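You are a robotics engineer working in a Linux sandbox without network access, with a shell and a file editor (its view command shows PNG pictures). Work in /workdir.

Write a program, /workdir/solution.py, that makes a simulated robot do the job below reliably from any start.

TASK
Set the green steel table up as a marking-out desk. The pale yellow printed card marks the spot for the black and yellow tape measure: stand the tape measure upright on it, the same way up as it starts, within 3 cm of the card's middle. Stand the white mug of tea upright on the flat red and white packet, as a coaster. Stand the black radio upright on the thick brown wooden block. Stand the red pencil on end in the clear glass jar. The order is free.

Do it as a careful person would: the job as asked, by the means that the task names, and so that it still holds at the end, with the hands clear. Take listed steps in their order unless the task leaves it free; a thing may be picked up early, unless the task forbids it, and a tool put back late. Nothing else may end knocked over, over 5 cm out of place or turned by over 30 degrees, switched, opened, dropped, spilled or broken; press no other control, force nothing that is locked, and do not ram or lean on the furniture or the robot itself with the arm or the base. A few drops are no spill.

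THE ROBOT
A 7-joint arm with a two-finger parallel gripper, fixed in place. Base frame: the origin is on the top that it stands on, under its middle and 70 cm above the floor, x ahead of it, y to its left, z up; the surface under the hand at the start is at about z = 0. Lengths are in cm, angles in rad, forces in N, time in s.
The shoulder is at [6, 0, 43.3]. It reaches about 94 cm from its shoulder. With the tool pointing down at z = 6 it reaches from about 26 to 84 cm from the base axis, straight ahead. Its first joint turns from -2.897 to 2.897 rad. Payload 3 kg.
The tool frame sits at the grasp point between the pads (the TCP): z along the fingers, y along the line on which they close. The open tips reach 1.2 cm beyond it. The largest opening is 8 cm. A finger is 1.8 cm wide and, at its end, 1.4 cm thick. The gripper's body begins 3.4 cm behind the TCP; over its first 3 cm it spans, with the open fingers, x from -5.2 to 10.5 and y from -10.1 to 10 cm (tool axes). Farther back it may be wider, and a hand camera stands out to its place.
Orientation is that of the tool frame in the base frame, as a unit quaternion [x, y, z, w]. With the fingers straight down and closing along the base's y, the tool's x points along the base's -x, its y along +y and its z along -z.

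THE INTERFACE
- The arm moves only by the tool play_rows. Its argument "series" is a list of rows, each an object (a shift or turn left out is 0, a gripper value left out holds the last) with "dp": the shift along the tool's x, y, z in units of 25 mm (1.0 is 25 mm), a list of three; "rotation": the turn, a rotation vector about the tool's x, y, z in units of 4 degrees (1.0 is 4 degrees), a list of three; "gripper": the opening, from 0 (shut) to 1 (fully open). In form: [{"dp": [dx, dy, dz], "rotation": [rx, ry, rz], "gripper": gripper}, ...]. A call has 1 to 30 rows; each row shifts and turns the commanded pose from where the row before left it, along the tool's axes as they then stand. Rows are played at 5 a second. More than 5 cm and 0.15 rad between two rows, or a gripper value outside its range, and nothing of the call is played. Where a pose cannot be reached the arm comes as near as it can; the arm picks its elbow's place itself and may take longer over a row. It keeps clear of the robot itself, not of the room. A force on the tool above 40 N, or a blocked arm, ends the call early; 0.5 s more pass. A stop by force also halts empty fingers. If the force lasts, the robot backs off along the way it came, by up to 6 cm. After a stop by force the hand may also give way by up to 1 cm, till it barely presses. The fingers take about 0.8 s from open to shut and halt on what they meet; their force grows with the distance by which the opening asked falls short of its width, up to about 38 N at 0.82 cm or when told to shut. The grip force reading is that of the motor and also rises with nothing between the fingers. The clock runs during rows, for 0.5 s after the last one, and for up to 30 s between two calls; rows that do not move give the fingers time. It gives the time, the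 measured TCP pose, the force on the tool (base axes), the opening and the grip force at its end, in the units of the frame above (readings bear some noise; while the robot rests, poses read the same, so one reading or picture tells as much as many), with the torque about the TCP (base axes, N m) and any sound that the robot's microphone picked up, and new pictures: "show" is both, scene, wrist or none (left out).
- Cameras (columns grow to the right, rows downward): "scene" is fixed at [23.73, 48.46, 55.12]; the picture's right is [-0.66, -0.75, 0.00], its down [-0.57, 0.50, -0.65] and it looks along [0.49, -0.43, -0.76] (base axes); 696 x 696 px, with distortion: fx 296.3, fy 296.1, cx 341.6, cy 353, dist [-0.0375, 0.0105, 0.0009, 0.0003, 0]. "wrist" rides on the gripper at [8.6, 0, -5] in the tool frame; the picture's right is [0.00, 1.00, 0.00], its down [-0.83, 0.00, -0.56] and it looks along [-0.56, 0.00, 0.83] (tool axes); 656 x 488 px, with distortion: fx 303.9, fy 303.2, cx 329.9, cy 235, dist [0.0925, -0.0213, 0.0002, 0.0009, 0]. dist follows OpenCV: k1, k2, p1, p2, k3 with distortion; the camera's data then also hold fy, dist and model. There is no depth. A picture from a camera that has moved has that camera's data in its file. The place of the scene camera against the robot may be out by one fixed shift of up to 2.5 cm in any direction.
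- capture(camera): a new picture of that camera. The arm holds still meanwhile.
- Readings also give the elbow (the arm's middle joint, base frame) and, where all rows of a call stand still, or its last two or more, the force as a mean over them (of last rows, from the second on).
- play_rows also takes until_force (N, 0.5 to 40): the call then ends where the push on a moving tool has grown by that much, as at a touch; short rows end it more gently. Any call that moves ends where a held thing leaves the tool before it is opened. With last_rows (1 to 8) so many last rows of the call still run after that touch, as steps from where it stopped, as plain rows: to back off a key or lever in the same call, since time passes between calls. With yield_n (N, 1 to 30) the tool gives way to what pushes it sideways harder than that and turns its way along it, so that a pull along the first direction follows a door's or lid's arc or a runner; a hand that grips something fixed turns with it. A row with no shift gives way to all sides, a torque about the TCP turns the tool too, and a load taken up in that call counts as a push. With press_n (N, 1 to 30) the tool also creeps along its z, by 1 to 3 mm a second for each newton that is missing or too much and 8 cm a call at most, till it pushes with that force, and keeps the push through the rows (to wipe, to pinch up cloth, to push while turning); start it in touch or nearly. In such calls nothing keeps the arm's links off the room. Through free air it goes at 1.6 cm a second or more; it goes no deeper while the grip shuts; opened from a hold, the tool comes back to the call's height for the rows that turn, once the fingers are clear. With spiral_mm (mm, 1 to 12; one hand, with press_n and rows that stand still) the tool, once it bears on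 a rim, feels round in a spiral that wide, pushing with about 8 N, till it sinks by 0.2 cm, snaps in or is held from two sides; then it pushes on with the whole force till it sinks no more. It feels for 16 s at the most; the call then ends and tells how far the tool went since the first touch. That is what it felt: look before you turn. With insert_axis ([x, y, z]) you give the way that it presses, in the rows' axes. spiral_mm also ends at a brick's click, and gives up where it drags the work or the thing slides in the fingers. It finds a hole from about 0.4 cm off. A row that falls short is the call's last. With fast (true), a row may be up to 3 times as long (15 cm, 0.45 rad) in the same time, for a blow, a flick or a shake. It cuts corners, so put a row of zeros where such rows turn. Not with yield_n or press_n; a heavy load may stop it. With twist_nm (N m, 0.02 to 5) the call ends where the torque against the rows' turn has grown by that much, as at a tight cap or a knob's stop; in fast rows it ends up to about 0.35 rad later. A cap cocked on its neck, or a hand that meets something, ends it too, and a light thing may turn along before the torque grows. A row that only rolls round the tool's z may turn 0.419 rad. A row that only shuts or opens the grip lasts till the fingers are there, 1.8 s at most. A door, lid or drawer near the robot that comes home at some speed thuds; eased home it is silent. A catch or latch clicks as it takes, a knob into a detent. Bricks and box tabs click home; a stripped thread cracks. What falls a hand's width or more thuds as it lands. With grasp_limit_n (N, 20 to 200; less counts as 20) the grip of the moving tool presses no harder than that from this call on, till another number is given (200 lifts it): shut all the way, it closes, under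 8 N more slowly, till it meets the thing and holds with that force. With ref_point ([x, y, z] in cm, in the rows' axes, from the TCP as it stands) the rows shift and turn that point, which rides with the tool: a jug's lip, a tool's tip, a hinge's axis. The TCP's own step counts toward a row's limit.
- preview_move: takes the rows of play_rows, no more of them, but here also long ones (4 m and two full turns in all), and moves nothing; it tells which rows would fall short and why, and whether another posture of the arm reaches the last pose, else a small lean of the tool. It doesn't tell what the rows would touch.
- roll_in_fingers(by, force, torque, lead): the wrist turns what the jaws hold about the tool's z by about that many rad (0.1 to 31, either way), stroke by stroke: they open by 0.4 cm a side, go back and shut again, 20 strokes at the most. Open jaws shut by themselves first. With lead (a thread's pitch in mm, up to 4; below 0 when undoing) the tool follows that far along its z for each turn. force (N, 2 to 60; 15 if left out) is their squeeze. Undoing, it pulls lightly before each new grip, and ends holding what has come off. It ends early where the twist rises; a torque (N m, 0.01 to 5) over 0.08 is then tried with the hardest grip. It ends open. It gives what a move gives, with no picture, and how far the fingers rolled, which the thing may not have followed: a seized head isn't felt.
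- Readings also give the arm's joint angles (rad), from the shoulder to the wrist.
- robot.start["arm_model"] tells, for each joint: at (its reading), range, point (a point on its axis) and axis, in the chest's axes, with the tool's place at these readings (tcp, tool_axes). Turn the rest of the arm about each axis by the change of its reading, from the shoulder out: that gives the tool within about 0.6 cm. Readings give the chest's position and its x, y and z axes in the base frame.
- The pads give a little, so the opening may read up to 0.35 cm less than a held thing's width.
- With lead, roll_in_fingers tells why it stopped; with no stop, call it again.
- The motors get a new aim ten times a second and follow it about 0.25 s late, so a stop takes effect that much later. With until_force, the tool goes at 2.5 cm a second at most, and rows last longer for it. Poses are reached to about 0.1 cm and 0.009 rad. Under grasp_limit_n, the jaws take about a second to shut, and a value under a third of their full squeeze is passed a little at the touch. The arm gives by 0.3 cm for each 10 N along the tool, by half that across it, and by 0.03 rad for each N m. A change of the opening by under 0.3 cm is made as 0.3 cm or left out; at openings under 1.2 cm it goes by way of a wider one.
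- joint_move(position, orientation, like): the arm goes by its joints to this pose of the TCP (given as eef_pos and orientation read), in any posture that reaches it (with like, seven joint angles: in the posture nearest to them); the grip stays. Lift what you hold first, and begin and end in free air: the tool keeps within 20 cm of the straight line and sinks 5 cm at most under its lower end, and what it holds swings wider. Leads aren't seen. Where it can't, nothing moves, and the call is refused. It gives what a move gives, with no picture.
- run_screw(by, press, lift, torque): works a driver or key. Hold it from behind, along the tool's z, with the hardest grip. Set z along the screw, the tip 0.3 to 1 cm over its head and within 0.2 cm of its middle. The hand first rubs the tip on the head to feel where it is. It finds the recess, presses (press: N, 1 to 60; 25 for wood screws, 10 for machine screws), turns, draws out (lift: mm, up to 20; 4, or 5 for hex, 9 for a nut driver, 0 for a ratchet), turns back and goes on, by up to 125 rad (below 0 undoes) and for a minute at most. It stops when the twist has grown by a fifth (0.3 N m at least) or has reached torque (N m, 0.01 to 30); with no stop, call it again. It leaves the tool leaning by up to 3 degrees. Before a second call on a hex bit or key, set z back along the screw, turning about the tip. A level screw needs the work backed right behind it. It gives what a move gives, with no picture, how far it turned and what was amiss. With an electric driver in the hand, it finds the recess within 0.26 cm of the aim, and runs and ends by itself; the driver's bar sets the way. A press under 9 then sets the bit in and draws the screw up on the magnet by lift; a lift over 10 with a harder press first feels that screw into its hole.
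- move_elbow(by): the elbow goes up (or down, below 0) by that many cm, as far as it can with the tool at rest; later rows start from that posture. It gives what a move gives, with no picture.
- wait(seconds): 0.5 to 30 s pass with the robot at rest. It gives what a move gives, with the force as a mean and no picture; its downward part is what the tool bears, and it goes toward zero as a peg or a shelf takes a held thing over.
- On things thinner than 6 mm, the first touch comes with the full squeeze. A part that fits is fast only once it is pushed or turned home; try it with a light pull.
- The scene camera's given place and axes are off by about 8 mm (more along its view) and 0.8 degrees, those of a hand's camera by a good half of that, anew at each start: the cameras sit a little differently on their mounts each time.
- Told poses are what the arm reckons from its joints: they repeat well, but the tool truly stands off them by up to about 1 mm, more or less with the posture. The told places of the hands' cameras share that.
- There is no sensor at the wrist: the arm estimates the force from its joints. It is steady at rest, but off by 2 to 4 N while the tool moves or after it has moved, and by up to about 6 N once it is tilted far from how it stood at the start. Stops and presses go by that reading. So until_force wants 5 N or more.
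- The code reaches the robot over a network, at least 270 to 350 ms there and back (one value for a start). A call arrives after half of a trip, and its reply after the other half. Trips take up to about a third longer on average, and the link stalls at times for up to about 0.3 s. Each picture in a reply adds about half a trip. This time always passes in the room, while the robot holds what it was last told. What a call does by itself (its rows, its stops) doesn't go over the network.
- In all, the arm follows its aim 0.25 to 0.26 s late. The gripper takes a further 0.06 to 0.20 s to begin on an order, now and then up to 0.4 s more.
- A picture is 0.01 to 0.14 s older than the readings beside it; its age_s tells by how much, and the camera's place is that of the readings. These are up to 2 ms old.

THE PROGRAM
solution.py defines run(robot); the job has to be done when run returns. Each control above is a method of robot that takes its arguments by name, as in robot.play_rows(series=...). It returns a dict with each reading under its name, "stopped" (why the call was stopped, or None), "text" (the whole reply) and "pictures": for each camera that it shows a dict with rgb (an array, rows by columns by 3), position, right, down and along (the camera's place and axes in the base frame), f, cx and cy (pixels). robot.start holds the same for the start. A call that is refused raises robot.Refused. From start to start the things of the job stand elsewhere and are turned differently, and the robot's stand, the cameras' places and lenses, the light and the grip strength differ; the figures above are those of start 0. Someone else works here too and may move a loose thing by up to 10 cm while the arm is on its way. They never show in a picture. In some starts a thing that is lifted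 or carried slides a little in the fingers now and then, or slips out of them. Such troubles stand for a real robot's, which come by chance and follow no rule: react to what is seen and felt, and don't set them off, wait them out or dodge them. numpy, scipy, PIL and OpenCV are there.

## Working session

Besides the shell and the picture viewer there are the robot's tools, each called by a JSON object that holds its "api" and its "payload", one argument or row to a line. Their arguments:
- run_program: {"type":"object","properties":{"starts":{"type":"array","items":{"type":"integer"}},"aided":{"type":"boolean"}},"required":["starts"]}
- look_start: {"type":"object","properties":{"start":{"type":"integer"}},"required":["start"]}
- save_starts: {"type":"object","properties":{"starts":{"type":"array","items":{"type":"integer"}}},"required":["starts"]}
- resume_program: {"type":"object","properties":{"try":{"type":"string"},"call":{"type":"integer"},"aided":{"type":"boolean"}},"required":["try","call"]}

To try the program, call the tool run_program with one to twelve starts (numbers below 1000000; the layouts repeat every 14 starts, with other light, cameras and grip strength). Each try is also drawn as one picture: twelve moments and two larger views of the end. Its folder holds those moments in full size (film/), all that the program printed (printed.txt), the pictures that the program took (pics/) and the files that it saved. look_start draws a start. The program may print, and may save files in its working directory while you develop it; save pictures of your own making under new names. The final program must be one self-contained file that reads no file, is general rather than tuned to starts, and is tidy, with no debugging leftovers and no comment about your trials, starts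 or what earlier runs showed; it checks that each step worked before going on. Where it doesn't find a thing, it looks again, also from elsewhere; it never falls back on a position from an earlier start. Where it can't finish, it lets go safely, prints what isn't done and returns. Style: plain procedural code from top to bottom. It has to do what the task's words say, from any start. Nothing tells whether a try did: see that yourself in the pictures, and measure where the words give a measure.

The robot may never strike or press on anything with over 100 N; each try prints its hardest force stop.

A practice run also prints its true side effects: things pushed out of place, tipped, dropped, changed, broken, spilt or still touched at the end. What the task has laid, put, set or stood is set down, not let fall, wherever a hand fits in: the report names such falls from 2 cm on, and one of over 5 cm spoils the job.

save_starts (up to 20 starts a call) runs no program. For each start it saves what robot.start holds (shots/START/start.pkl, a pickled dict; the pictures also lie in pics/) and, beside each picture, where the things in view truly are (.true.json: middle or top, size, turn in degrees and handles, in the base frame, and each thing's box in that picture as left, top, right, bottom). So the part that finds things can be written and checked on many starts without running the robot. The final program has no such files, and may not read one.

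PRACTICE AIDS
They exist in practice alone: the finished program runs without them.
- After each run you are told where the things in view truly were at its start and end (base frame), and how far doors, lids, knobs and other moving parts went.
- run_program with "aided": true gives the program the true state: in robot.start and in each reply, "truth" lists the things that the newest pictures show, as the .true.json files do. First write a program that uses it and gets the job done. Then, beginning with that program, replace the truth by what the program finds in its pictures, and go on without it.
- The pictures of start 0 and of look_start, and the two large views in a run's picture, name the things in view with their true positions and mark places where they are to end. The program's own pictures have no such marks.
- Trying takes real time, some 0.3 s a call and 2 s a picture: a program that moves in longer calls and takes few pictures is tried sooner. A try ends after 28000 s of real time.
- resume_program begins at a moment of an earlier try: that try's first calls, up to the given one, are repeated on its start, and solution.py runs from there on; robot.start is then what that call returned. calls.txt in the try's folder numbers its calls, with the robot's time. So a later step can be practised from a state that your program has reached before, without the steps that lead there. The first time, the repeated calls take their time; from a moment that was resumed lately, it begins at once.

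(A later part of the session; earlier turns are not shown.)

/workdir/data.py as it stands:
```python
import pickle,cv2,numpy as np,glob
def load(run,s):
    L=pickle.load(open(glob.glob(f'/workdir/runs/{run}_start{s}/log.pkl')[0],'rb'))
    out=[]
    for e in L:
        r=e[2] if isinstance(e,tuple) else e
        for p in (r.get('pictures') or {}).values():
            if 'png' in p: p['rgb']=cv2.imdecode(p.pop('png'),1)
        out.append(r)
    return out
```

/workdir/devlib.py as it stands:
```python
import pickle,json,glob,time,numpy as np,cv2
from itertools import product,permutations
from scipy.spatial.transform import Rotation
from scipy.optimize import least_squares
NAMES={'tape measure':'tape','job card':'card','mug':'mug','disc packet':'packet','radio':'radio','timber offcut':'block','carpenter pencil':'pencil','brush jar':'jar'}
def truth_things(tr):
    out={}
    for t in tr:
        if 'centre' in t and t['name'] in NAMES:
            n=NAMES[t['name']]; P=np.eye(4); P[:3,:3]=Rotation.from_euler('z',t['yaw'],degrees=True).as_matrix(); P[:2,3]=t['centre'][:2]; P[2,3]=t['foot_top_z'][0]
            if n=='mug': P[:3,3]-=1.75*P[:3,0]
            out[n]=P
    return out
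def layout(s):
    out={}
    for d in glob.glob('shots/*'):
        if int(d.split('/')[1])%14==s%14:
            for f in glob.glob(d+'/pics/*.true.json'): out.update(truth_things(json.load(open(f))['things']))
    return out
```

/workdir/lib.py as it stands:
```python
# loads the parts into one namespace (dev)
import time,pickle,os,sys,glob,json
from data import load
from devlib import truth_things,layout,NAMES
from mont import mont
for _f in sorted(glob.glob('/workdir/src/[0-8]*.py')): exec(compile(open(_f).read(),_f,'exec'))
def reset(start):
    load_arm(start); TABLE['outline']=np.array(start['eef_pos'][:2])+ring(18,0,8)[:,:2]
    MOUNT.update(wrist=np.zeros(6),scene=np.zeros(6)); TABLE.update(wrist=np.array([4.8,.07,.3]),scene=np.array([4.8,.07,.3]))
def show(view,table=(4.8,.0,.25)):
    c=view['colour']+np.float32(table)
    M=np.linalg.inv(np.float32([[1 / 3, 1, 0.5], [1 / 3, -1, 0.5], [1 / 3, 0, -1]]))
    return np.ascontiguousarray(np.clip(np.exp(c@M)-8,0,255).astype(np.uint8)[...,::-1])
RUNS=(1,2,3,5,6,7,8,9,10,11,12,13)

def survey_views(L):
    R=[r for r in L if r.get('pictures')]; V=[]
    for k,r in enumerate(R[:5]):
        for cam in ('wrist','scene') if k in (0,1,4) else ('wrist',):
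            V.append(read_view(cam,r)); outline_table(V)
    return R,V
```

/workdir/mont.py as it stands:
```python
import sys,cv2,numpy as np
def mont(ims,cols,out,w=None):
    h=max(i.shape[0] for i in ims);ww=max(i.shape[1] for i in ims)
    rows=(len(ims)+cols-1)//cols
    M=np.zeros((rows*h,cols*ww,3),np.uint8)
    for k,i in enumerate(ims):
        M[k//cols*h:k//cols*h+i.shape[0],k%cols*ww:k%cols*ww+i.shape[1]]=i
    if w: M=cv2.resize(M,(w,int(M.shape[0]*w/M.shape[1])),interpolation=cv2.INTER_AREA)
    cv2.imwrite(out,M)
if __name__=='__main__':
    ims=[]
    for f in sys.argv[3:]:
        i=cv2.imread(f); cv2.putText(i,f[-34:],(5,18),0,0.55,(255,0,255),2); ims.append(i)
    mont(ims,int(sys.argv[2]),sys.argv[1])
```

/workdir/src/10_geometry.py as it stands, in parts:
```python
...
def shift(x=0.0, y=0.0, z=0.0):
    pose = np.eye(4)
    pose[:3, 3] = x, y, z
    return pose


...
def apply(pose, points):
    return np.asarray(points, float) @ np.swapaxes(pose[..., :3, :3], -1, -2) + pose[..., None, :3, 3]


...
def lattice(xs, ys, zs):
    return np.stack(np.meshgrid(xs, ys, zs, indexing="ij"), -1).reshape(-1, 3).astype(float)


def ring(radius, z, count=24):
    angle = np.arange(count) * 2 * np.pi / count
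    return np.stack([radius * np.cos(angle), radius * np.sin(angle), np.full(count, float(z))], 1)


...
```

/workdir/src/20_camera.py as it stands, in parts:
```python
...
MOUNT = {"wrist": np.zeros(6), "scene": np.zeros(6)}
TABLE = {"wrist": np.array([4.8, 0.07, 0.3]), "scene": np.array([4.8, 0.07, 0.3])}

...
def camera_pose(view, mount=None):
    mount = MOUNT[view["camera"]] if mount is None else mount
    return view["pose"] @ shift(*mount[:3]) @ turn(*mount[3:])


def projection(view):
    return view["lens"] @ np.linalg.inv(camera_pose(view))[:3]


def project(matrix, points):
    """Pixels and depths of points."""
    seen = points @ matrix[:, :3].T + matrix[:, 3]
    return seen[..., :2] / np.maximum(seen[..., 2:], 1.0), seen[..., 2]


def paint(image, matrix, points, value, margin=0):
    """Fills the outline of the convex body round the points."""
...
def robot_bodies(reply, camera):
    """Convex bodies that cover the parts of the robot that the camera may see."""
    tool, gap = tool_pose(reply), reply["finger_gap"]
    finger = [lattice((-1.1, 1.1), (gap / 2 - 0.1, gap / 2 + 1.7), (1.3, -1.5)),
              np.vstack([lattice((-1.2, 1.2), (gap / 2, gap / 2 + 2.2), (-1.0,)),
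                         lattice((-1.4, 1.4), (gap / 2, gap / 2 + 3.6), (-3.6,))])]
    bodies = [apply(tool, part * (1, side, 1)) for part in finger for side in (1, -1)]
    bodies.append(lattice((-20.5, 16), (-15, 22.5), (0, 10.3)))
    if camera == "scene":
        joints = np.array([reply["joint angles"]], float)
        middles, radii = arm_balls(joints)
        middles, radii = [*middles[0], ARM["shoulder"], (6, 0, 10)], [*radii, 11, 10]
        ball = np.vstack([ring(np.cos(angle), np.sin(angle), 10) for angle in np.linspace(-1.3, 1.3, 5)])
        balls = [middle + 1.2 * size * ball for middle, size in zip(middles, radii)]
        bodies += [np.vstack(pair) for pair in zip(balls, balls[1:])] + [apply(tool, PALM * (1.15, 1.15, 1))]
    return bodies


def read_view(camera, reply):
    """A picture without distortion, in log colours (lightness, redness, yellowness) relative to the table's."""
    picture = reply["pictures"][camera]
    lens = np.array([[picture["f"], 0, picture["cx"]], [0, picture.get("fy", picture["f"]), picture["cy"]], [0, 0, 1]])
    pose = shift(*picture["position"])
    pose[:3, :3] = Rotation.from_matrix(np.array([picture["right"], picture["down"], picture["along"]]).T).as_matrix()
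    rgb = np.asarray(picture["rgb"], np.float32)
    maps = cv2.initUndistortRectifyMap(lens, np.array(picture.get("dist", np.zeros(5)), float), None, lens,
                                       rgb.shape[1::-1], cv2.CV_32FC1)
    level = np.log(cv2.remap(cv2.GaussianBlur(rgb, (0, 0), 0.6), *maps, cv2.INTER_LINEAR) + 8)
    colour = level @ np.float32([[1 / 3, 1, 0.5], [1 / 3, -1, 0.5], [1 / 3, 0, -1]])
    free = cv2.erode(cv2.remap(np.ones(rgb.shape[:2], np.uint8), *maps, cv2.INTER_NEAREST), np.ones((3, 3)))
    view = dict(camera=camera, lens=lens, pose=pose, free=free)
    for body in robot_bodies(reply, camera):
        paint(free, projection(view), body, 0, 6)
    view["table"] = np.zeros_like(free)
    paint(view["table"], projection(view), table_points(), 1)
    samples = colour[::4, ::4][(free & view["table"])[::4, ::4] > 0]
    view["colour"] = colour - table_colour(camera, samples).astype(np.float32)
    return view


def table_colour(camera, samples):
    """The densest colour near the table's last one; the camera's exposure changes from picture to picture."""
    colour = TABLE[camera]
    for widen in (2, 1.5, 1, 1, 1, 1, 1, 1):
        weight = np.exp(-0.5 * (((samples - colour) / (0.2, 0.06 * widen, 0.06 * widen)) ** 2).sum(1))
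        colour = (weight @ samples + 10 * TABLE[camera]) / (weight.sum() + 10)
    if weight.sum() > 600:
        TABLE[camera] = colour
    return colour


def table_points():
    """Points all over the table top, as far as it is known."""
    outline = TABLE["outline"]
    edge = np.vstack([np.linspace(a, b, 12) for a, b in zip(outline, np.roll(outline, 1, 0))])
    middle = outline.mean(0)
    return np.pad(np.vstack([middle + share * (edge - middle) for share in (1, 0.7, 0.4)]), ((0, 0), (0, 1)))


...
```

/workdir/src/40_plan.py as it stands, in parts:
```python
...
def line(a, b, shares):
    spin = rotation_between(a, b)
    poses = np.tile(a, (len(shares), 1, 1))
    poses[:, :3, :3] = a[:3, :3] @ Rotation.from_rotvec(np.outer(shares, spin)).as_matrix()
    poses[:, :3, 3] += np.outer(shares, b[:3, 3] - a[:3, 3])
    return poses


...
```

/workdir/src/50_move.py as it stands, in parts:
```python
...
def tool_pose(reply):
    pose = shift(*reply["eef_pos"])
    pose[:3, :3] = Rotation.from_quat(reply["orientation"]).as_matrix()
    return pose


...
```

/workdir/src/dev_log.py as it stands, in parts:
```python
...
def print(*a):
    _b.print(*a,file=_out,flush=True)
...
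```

View /workdir/v/a.png

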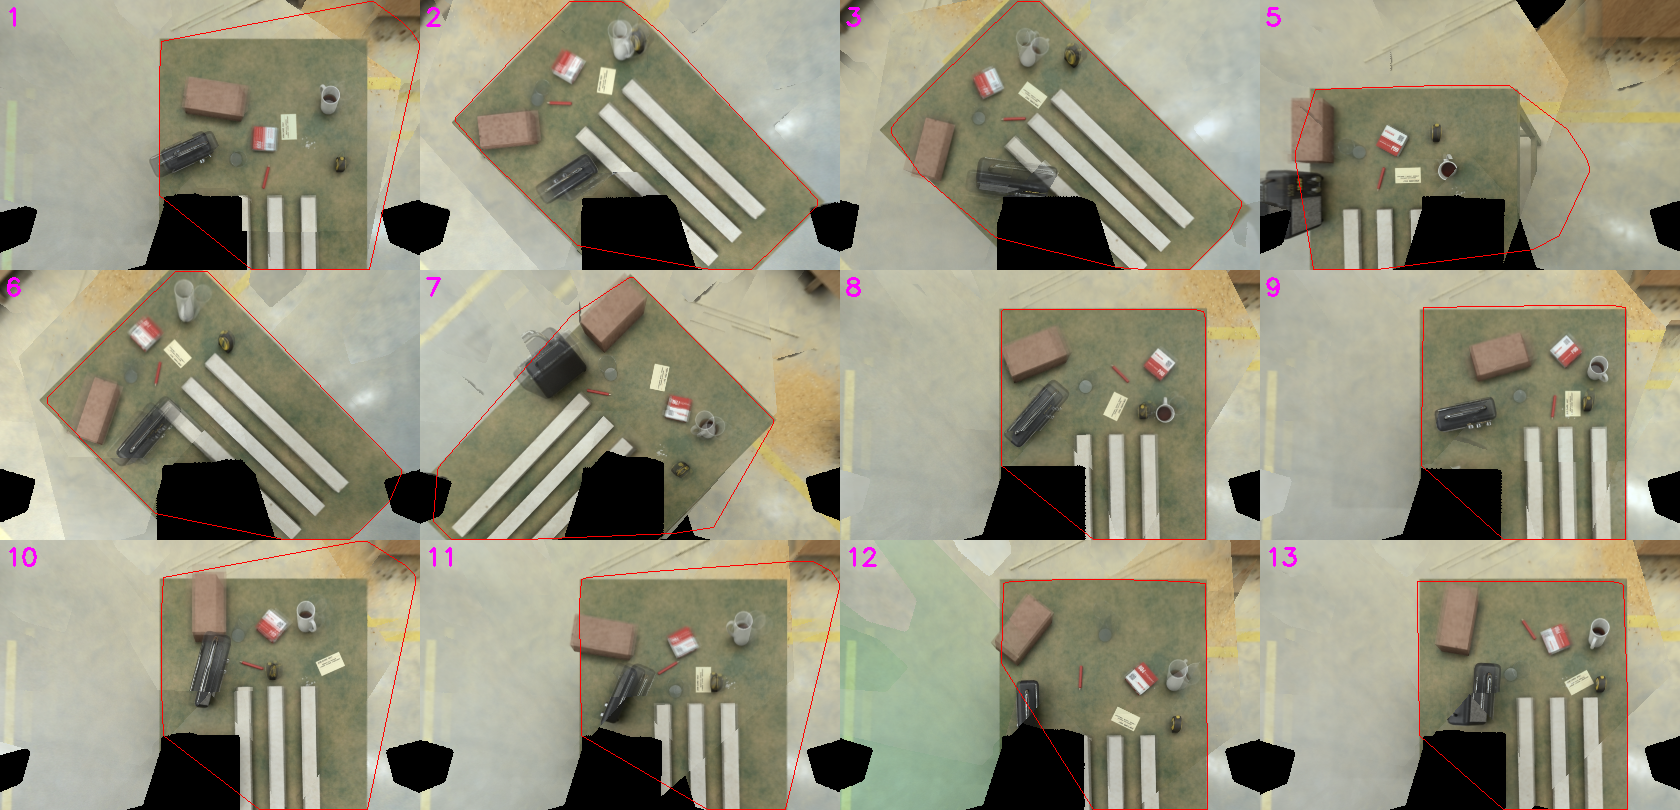

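```bash
cd /workdir && python3 - <<'E'
s=open('src/20_camera.py').read()
a=s.index('def table_colour'); b=s.index('def table_points')
s=s[:a]+'''def table_colour(camera, samples, height):
    """The table's colour in a picture: its hue is a mean over all pictures, its lightness follows the exposure."""
    known = TABLE[camera]
    colour, hue_spread = known[:3], 0.05 if known[3] > 1 else 0.09
    for _ in range(8):
        weight = np.exp(-0.5 * (((samples - colour) / (0.2, hue_spread, hue_spread)) ** 2).sum(1))
        colour = (weight @ samples + 10 * known[:3]) / (weight.sum() + 10)
    area = weight.sum() * (height / 80) ** 2
    TABLE[camera] = np.append(np.average([known[:3], colour], 0, (known[3], area)), known[3] + area)
    return np.append(colour[0], TABLE[camera][1:3])


'''+s[b:]
s=s.replace("table_colour(camera, samples).astype","table_colour(camera, samples, pose[2, 3]).astype")
s=s.replace("0.07, 0.3])","0.07, 0.3, 1.0])")
open('src/20_camera.py','w').write(s)
s=open('lib.py').read().replace(".07,.3])",".07,.3,1.])")
open('lib.py','w').write(s)
E
cat > src/25_shapes.py <<'E'
def box(x, y, low, high, bevel=0.0):
    """The corners of a box with these half sizes and heights, with its edges cut off by the bevel."""
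    half = np.array([x, y, (high - low) / 2])
    corners = lattice((-1, 1), (-1, 1), (-1, 1))
    cuts = bevel * np.array([*(1 - np.eye(3)), *(0.3 + 0.7 * np.eye(3))]) if bevel else np.zeros((1, 3))
    return np.vstack([corners * (half - cut) for cut in cuts]) + (0, 0, (high + low) / 2)


def rod(corners, x, y, z):
    """Convex pieces along a line through the corners, with these half thicknesses."""
    section = np.vstack([np.diag([x, y, z]), -np.diag([x, y, z])])
    return [np.vstack([a + section, b + section]) for a, b in zip(corners, corners[1:])]


TAPE_SIDE = [(-3.6, 0), (3.6, 0)] + [(3.6 * np.cos(a), 3.1 + 3.6 * np.sin(a)) for a in np.linspace(0, np.pi, 11)]
SHAPES = {
    "card": [("card", box(6.35, 3.8, 0, 0.1))],
    "packet": [("packet", box(5.5, 5.5, 0, 2.5))],
    "block": [("block", box(14, 7, 0, 6))],
    "jar": [("jar", ring(3.15, 0.4))],
    "pencil": [("pencil", box(5.5, 0.65, 0, 0.8, 0.25))],
    "tape": [("tape", np.array([(x, y, z) for x, z in TAPE_SIDE for y in (-1.6, 1.6)]))],
    "mug": [("mug", np.vstack([ring(3.8, 0), ring(4.0, 9.5)]))]
    + [("mug", part) for part in rod([(4, 0, 8.0), (6, 0, 8.1), (7.1, 0, 6.8), (7.0, 0, 4.6), (5.6, 0, 2.9), (4, 0, 2.4)], 0.4, 0.75, 0.4)],
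    "radio": [("radio", box(13, 4.2, 0.6, 15.6, 1.3))]
    + [("chrome", part) for part in rod([(-9, 0, 15.6), (-9, 0, 17.6), (-8.3, 0, 18.4), (8.3, 0, 18.4), (9, 0, 17.6), (9, 0, 15.6)], .62, .62, .62)],
}
E
cat > t5.py <<'E'
from lib import *
M=pickle.load(open('mounts.pkl','rb')); rng=np.random.default_rng(0)
S={}; D=[]
for s in RUNS:
    L=load('004',s); reset(L[0]); MOUNT.update(wrist=M[s][:6],scene=M[s][6:])
    R,V=survey_views(L); T=layout(s); bad=set()
    for k,r in enumerate(R):
        tr=[t for t in r['truth'] if 'centre' in t and t['name'] in NAMES]
        T={**T,**truth_things(tr)}
        for t in tr:
            (bad.add if t['tilt']>2.5 else bad.discard)(NAMES[t['name']])
        for t in r['truth']:
            if t['name']=='brush jar' and 'jar' not in T: T['jar']=shift(*t['top'][:2])
        for cam in r['pictures']:
            if cam=='scene' and k not in (0,1,4,9,15): continue
            v=read_view(cam,r); v['colour']=v['colour'].astype(np.float16); D.append(dict(s=s,k=k,view=v,T=dict(T),bad=set(bad),gap=r['finger_gap'],tool=tool_pose(r),outline=TABLE['outline'],mount=M[s]))
    os.makedirs('ds',exist_ok=True); pickle.dump(D,open(f'ds/{s}.pkl','wb')); D=[]
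    print(s,TABLE['wrist'].round(2),TABLE['scene'].round(2),list(T))
E
python3 t5.py; du -sh ds; df -h . | tail -1
```

```text
1 [4.850000e+00 1.500000e-01 4.400000e-01 2.665772e+04] [4.830000e+00 6.000000e-02 3.500000e-01 3.211157e+04] ['tape', 'card', 'mug', 'packet', 'radio', 'block', 'pencil', 'jar']
2 [4.640000e+00 2.000000e-02 2.300000e-01 2.566598e+04] [4.750000e+00 8.000000e-02 3.100000e-01 1.863488e+04] ['tape', 'card', 'mug', 'packet', 'radio', 'block', 'pencil', 'jar']
3 [4.750000e+00 7.000000e-02 3.600000e-01 3.034379e+04] [4.88000e+00 1.00000e-01 3.90000e-01 2.29293e+04] ['tape', 'card', 'mug', 'packet', 'radio', 'block', 'pencil', 'jar']
5 [4.730000e+00 1.100000e-01 3.100000e-01 2.205426e+04] [ 4.920000e+00 -2.000000e-02  2.000000e-01  1.178102e+04] ['tape', 'card', 'mug', 'packet', 'radio', 'block', 'pencil', 'jar']
6 [4.660000e+00 2.000000e-02 2.600000e-01 2.266124e+04] [4.84000e+00 4.00000e-02 2.60000e-01 1.61061e+04] ['tape', 'card', 'mug', 'packet', 'radio', 'block', 'pencil', 'jar']
7 [4.760000e+00 8.000000e-02 3.200000e-01 2.899914e+04] [4.840000e+00 6.000000e-02 3.000000e-01 1.443564e+04] ['tape', 'card', 'mug', 'packet', 'radio', 'block', 'pencil', 'jar']
8 [4.780000e+00 2.000000e-02 2.400000e-01 2.093032e+04] [4.79000e+00 2.00000e-02 2.50000e-01 2.14598e+04] ['tape', 'card', 'mug', 'packet', 'radio', 'block', 'pencil', 'jar']
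9 [4.74000e+00 6.00000e-02 2.90000e-01 2.38629e+04] [4.850000e+00 6.000000e-02 3.100000e-01 2.447122e+04] ['tape', 'card', 'mug', 'packet', 'radio', 'block', 'pencil', 'jar']
10 [4.770000e+00 4.000000e-02 3.100000e-01 2.465546e+04] [4.780000e+00 2.000000e-02 2.900000e-01 2.810658e+04] ['tape', 'card', 'mug', 'packet', 'radio', 'block', 'pencil', 'jar']
11 [4.800000e+00 7.000000e-02 3.800000e-01 2.620359e+04] [4.940000e+00 0.000000e+00 2.300000e-01 2.178081e+04] ['tape', 'card', 'mug', 'packet', 'radio', 'block', 'pencil', 'jar']
12 [4.790000e+00 7.000000e-02 3.200000e-01 2.935681e+04] [4.780000e+00 5.000000e-02 3.000000e-01 1.717985e+04] ['tape', 'card', 'mug', 'packet', 'radio', 'block', 'pencil', 'jar']
13 [4.79000e+00 5.00000e-02 2.80000e-01 2.58382e+04] [4.860000e+00 5.000000e-02 3.000000e-01 2.347698e+04] ['tape', 'card', 'mug', 'packet', 'radio', 'block', 'pencil', 'jar']
1.4G	ds
/dev/vda        252G  3.7G   78G   5% /
```

```bash
cd /workdir && cat >> lib.py <<'E'
np.set_printoptions(suppress=True,linewidth=220,precision=2)
def dataset(s):
    D=pickle.load(open(f'/workdir/ds/{s}.pkl','rb')); MOUNT.update(wrist=D[0]['mount'][:6],scene=D[0]['mount'][6:]); TABLE['outline']=D[-1]['outline']
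    for d in D: d['view']['colour']=d['view']['colour'].astype(np.float32)
    return D
def draw(view,T,im=None,col=(255,0,255),k=1):
    im=show(view) if im is None else im
    P=projection(view)
    if k!=1: im=cv2.resize(im,None,fx=k,fy=k,interpolation=cv2.INTER_CUBIC)
    for n,pose in T.items():
        for _,pts in SHAPES[n]:
            px,d=project(P,apply(pose,pts))
            if (d>1).all(): cv2.polylines(im,[cv2.convexHull(np.round(((px+.5)*k-.5)*8).astype(np.int32))],True,col,1,cv2.LINE_AA,3)
    return im
E
cat > t6.py <<'E'
from lib import *
D=[d for d in dataset(1) if d['view']['camera']=='wrist']
print([(d['k'],d['gap']) for d in D])
ims=[]
for k in (5,6,7,14,15,23):
    d=[d for d in D if d['k']==k][0]; im=draw(d['view'],d['T']); im[d['view']['free']==0]//=2; ims.append(im)
mont(ims,3,'v/a.png')
E
python3 t6.py
```

```text
[(0, 8.02), (1, 8.02), (2, 8.02), (3, 8.02), (4, 8.02), (5, 3.04), (6, 3.04), (7, 3.04), (8, 0.61), (9, 0.61), (10, 0.61), (11, 0.61), (12, 3.0), (13, 3.0), (14, 6.19), (15, 6.19), (16, 6.19), (17, 3.19), (18, 3.19), (19, 3.19), (20, 3.19), (21, 6.19), (22, 6.19), (23, 4.6), (24, 4.6), (25, 4.6), (26, 1.18), (27, 1.18), (28, 1.18), (29, 1.18), (30, 4.56), (31, 4.56), (32, 3.57), (33, 3.57), (34, 3.57), (35, 1.22), (36, 1.22), (37, 1.22), (38, 1.22), (39, 3.61), (40, 3.61), (41, 3.61)]
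```

View /workdir/v/a.png

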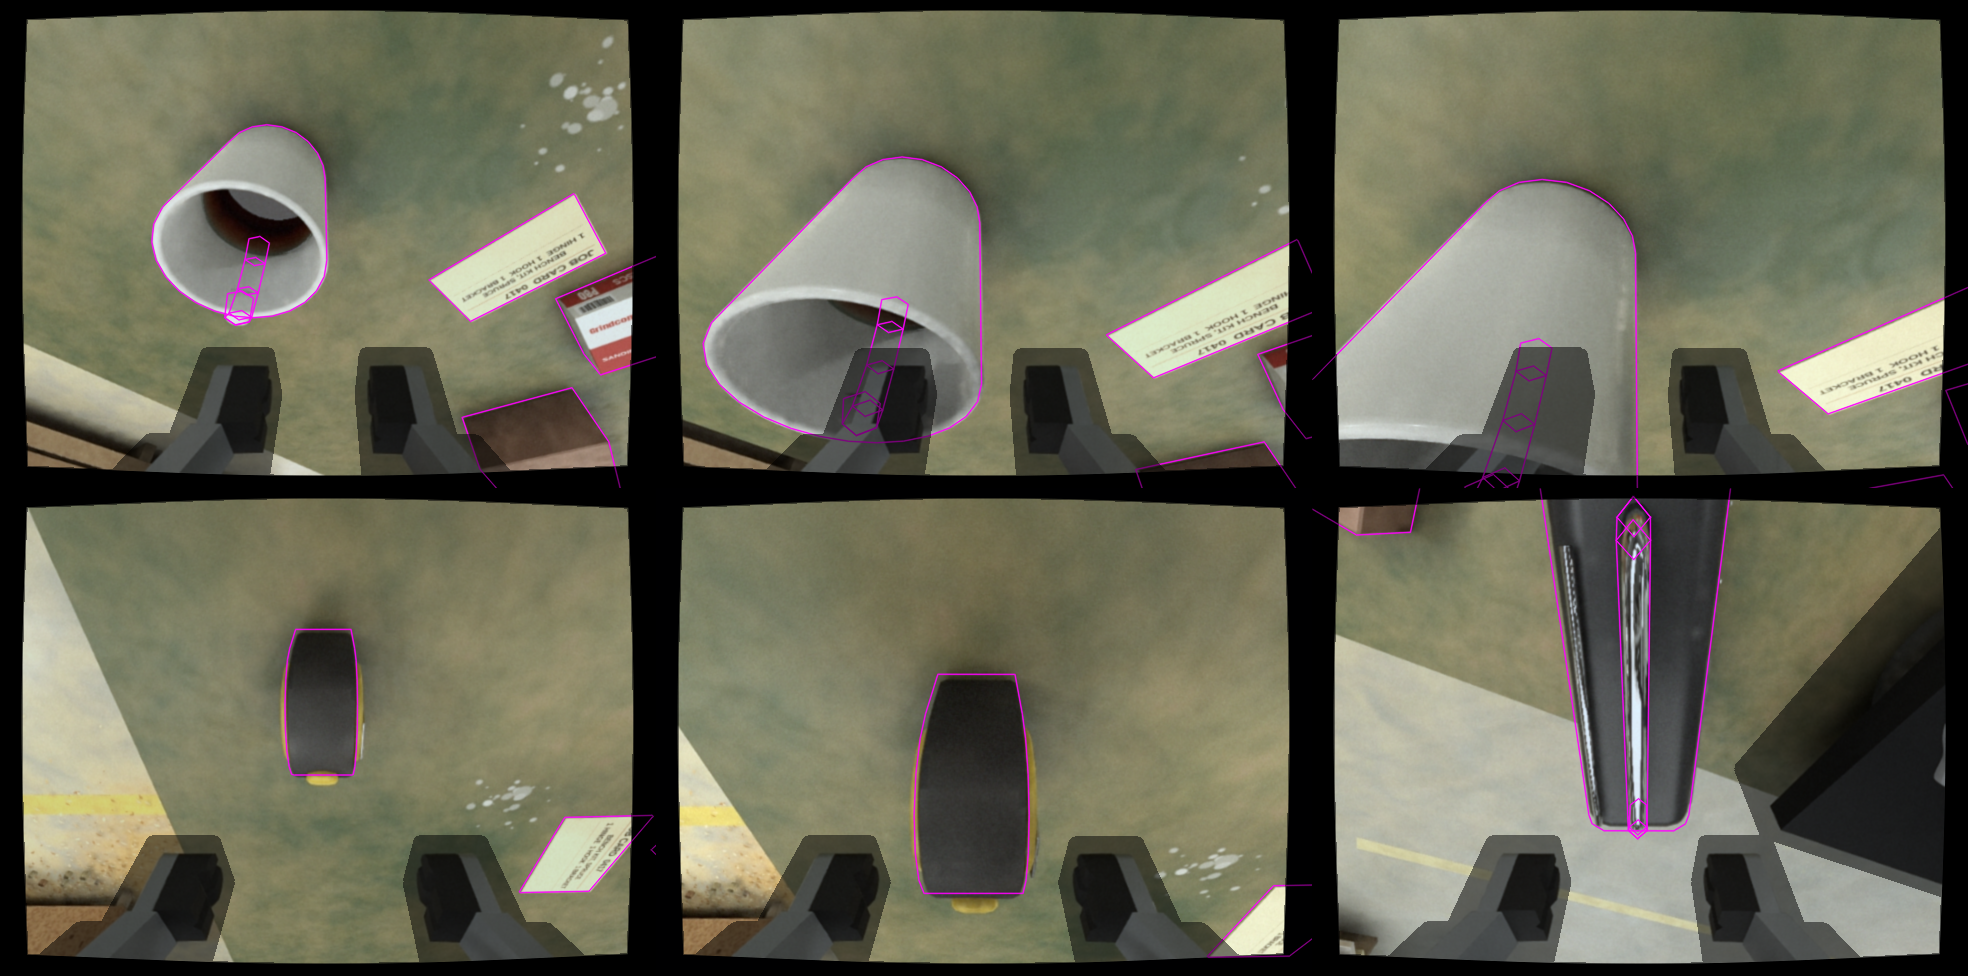

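```bash
cd /workdir && python3 - <<'E'
s=open('src/20_camera.py').read()
s=s.replace("lattice((-1.1, 1.1), (gap / 2 - 0.1, gap / 2 + 1.7), (1.3, -1.5))","lattice((-0.95, 0.95), (gap / 2, gap / 2 + 1.5), (1.2, -1.5))")
s=s.replace("lattice((-1.2, 1.2), (gap / 2, gap / 2 + 2.2), (-1.0,))","lattice((-1, 1), (gap / 2, gap / 2 + 1.9), (-1.0,))")
s=s.replace("lattice((-1.4, 1.4), (gap / 2, gap / 2 + 3.6), (-3.6,))","lattice((-1.2, 1.2), (gap / 2, gap / 2 + 3.6), (-3.6,))")
s=s.replace("body, 0, 6)","body, 0, 4)")
open('src/20_camera.py','w').write(s)
E
cat > t7.py <<'E'
from lib import *
rng=np.random.default_rng(0); S={}
names=list(SHAPES)
for s in RUNS:
    for d in dataset(s):
        v=d['view']; P=projection(v); eye=camera_pose(v)[:3,3]
        lab=np.zeros(v['free'].shape,np.uint8); paint(lab,P,table_points(),20)
        T=d['T']
        if d['bad'] : continue
        order=sorted(T,key=lambda n:(n not in('card','jar','pencil','packet','block'),-np.linalg.norm(T[n][:3,3]-eye)))
        for n in order:
            if n=='jar': paint(lab,P,apply(T[n],np.vstack([ring(3.5,0),ring(3.5,9)])),22)
            for c,pts in SHAPES[n]: paint(lab,P,apply(T[n],pts),21 if c=='chrome' else 1+names.index(n))
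        lab[v['free']==0]=99
        for i,n in [(1+i,n) for i,n in enumerate(names)]+[(20,'table'),(0,'floor'),(22,'glass')]:
            m=cv2.erode((lab==i).astype(np.uint8),np.ones((3,3)))>0
            c=v['colour'][m]
            if len(c)>30: S.setdefault(n,[]).append(c[rng.integers(len(c),size=300 if n not in('table','floor') else 1000)])
S={n:np.vstack(c) for n,c in S.items()}; pickle.dump(S,open('colours.pkl','wb'))
E
python3 t7.py; cat > t8.py <<'E'
from lib import *
S=pickle.load(open('colours.pkl','rb')); ims=[]
for n,c in S.items():
    row=[]
    for a,ra in((1,(-.5,1.5)),(0,(-2,1))):
        H=np.histogram2d(c[:,a],c[:,2],bins=(240,160),range=(ra,(-.7,1.3)))[0]
        H=np.log1p(H/H.max()*3000); im=cv2.applyColorMap((H/H.max()*255).astype(np.uint8),cv2.COLORMAP_INFERNO)
        for t in np.arange(-2,2,.25 if a else .5):
            y=int((t-ra[0])/(ra[1]-ra[0])*240); cv2.line(im,(0,y),(160,y),(255,255,255) if t==0 else (70,70,70))
        for t in np.arange(-.5,1.3,.25):
            x=int((t+.7)/2*160); cv2.line(im,(x,0),(x,240),(255,255,255) if t==0 else (70,70,70))
        row.append(im)
    im=np.hstack(row); cv2.putText(im,n,(5,235),0,.6,(0,255,0),1); ims.append(im)
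    print(n,np.percentile(c,[5,25,50,75,95],axis=0).T.round(2).tolist())
mont(ims,4,'v/a.png')
E
python3 t8.py | sed 's/0000000[0-9]*//g; s/99999[0-9]*//g'
```

```text
card [[0.11, 0.44, 0.57, 0.62, 0.72], [-0.02, 0.0, 0.01, 0.02, 0.03], [-0.13, -0.09, -0.07, -0.05, -0.03]]
packet [[-0.62, -0.13, 0.07, 0.49, 0.73], [-0.04, -0.02, 0.01, 0.52, 0.82], [-0.27, -0.23, -0.15, 0.12, 0.27]]
block [[-0.79, -0.56, -0.24, 0.17, 0.24], [0.13, 0.17, 0.19, 0.21, 0.23], [-0.05, -0.02, 0.01, 0.06, 0.09]]
jar [[-0.2, -0.13, -0.04, 0.08, 0.25], [-0.07, -0.06, -0.06, -0.05, -0.02], [-0.23, -0.2, -0.18, -0.16, -0.13]]
pencil [[-0.88, -0.35, -0.17, -0.04, 0.19], [0.38, 0.58, 0.68, 0.8, 0.93], [0.01, 0.12, 0.19, 0.27, 0.4]]
tape [[-1.31, -1.0, -0.66, -0.36, 0.04], [-0.02, 0.0, 0.02, 0.05, 0.12], [-0.23, -0.2, -0.16, -0.0, 0.52]]
mug [[-0.65, 0.07, 0.22, 0.35, 0.55], [-0.03, -0.02, -0.01, -0.0, 0.15], [-0.24, -0.22, -0.2, -0.18, -0.01]]
radio [[-1.32, -0.96, -0.67, -0.36, -0.0], [-0.04, -0.03, -0.02, 0.0, 0.05], [-0.29, -0.27, -0.26, -0.17, -0.01]]
table [[-0.29, -0.08, 0.01, 0.08, 0.45], [-0.05, -0.02, 0.0, 0.02, 0.04], [-0.16, -0.04, -0.0, 0.02, 0.06]]
floor [[-0.52, 0.09, 0.41, 0.49, 0.6], [-0.03, -0.01, 0.01, 0.09, 0.23], [-0.23, -0.17, -0.11, 0.03, 0.22]]
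glass [[-0.28, -0.17, -0.11, -0.03, 0.13], [-0.07, -0.05, -0.04, -0.02, 0.01], [-0.16, -0.13, -0.1, -0.07, -0.03]]
```

View /workdir/v/a.png

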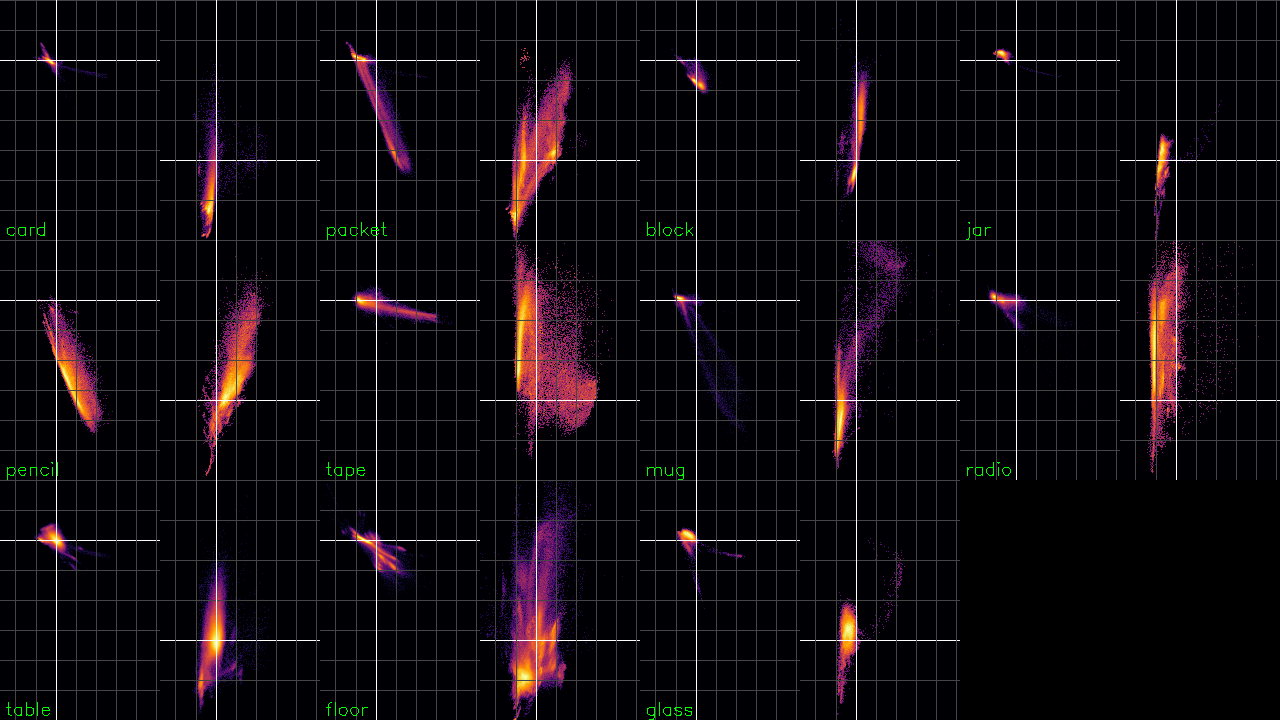

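```bash
cd /workdir && cat > src/25_shapes.py <<'E'
# ---------------------------------------------------------------------------
# Finding things
# ---------------------------------------------------------------------------

def box(x, y, low, high, bevel=0.0):
    """The corners of a box with these half sizes and heights, its edges rounded by the bevel."""
    cuts = bevel * np.array([*(1 - np.eye(3)), *(0.3 + 0.7 * np.eye(3))]) if bevel else np.zeros((1, 3))
    corners = [lattice((-1, 1), (-1, 1), (-1, 1)) * (np.array([x, y, (high - low) / 2]) - cut) for cut in cuts]
    return np.vstack(corners) + (0, 0, (high + low) / 2)


HANDLE = np.array([(4, 0, 8), (6, 0, 8.1), (7.1, 0, 6.8), (7, 0, 4.6), (5.6, 0, 2.9), (4, 0, 2.4)])
DOME = [(-3.55, 0), (3.55, 0)] + [(3.6 * np.cos(a), 3.1 + 3.6 * np.sin(a)) for a in np.linspace(0, np.pi, 11)]

# Each thing's visible shape in its own frame, as convex parts.
SHAPES = {
    "radio": [box(13, 4.2, 0.6, 15.6, 1.3)],
    "block": [box(14, 7, 0, 6)],
    "packet": [box(5.5, 5.5, 0, 2.5)],
    "mug": [np.vstack([ring(3.8, 0), ring(4.0, 9.5)])],
    "tape": [np.array([(x, y, z) for x, z in DOME for y in (-1.65, 1.65)])],
    "card": [box(6.35, 3.8, 0, 0.1)],
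    "pencil": [box(5.5, 0.65, 0, 0.8, 0.25)],
    "jar": [ring(3.15, 0.4)],
}


def likeness(view, name):
    """How well each pixel's colour suits the thing, from -1 to 1."""
    if name not in view:
        light, red, yellow = np.moveaxis(view["colour"], 2, 0)
        is_red = (red - 0.32) / 0.12
        is_grey = np.minimum((-0.12 - yellow) / 0.05, (0.1 - red) / 0.04)
        is_black = np.minimum.reduce([(-0.16 - yellow - 0.17 * light) / 0.06, (0.05 - light) / 0.12, (0.12 - red) / 0.04])
        rules = {
            "radio": is_black,
            "block": np.minimum.reduce([(red - 0.105) / 0.04, (0.33 - red) / 0.05, (0.16 - yellow) / 0.05]),
            "packet": np.maximum(is_grey, (red - 0.2) / 0.1),
            "mug": np.maximum(np.minimum(is_grey, (light + 0.35) / 0.15), np.minimum(is_red, (-0.5 - light) / 0.2)),
            "tape": np.maximum(is_black, np.minimum((yellow - 0.17) / 0.07, (0.25 - red) / 0.05)),
            "card": np.minimum.reduce([(light - 0.3) / 0.12, (yellow + 0.15) / 0.03, (0.09 - red) / 0.04]),
            "pencil": is_red,
            "jar": np.minimum.reduce([(-0.13 - yellow) / 0.06, (0.42 - np.abs(light)) / 0.1, -red / 0.03]),
        }
        view.update({key: np.clip(rule, -1, 1).astype(np.float32) for key, rule in rules.items()})
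    return view[name]
E
cat > t9.py <<'E'
from lib import *
import sys
def tile(v):
    out=[show(v)]
    for n in SHAPES:
        im=cv2.cvtColor(((likeness(v,n)+1)*127*(v['free']>0)).astype(np.uint8),cv2.COLOR_GRAY2BGR); cv2.putText(im,n,(25,45),0,1.2,(0,255,0),2); out.append(im)
    return out
D=dataset(int(sys.argv[1])); d=[d for d in D if d['k']==int(sys.argv[2]) and d['view']['camera']==sys.argv[3]][0]
mont(tile(d['view']),3,'v/a.png',1500)
E
python3 t9.py 7 2 wrist
```

```text
(no output)
```

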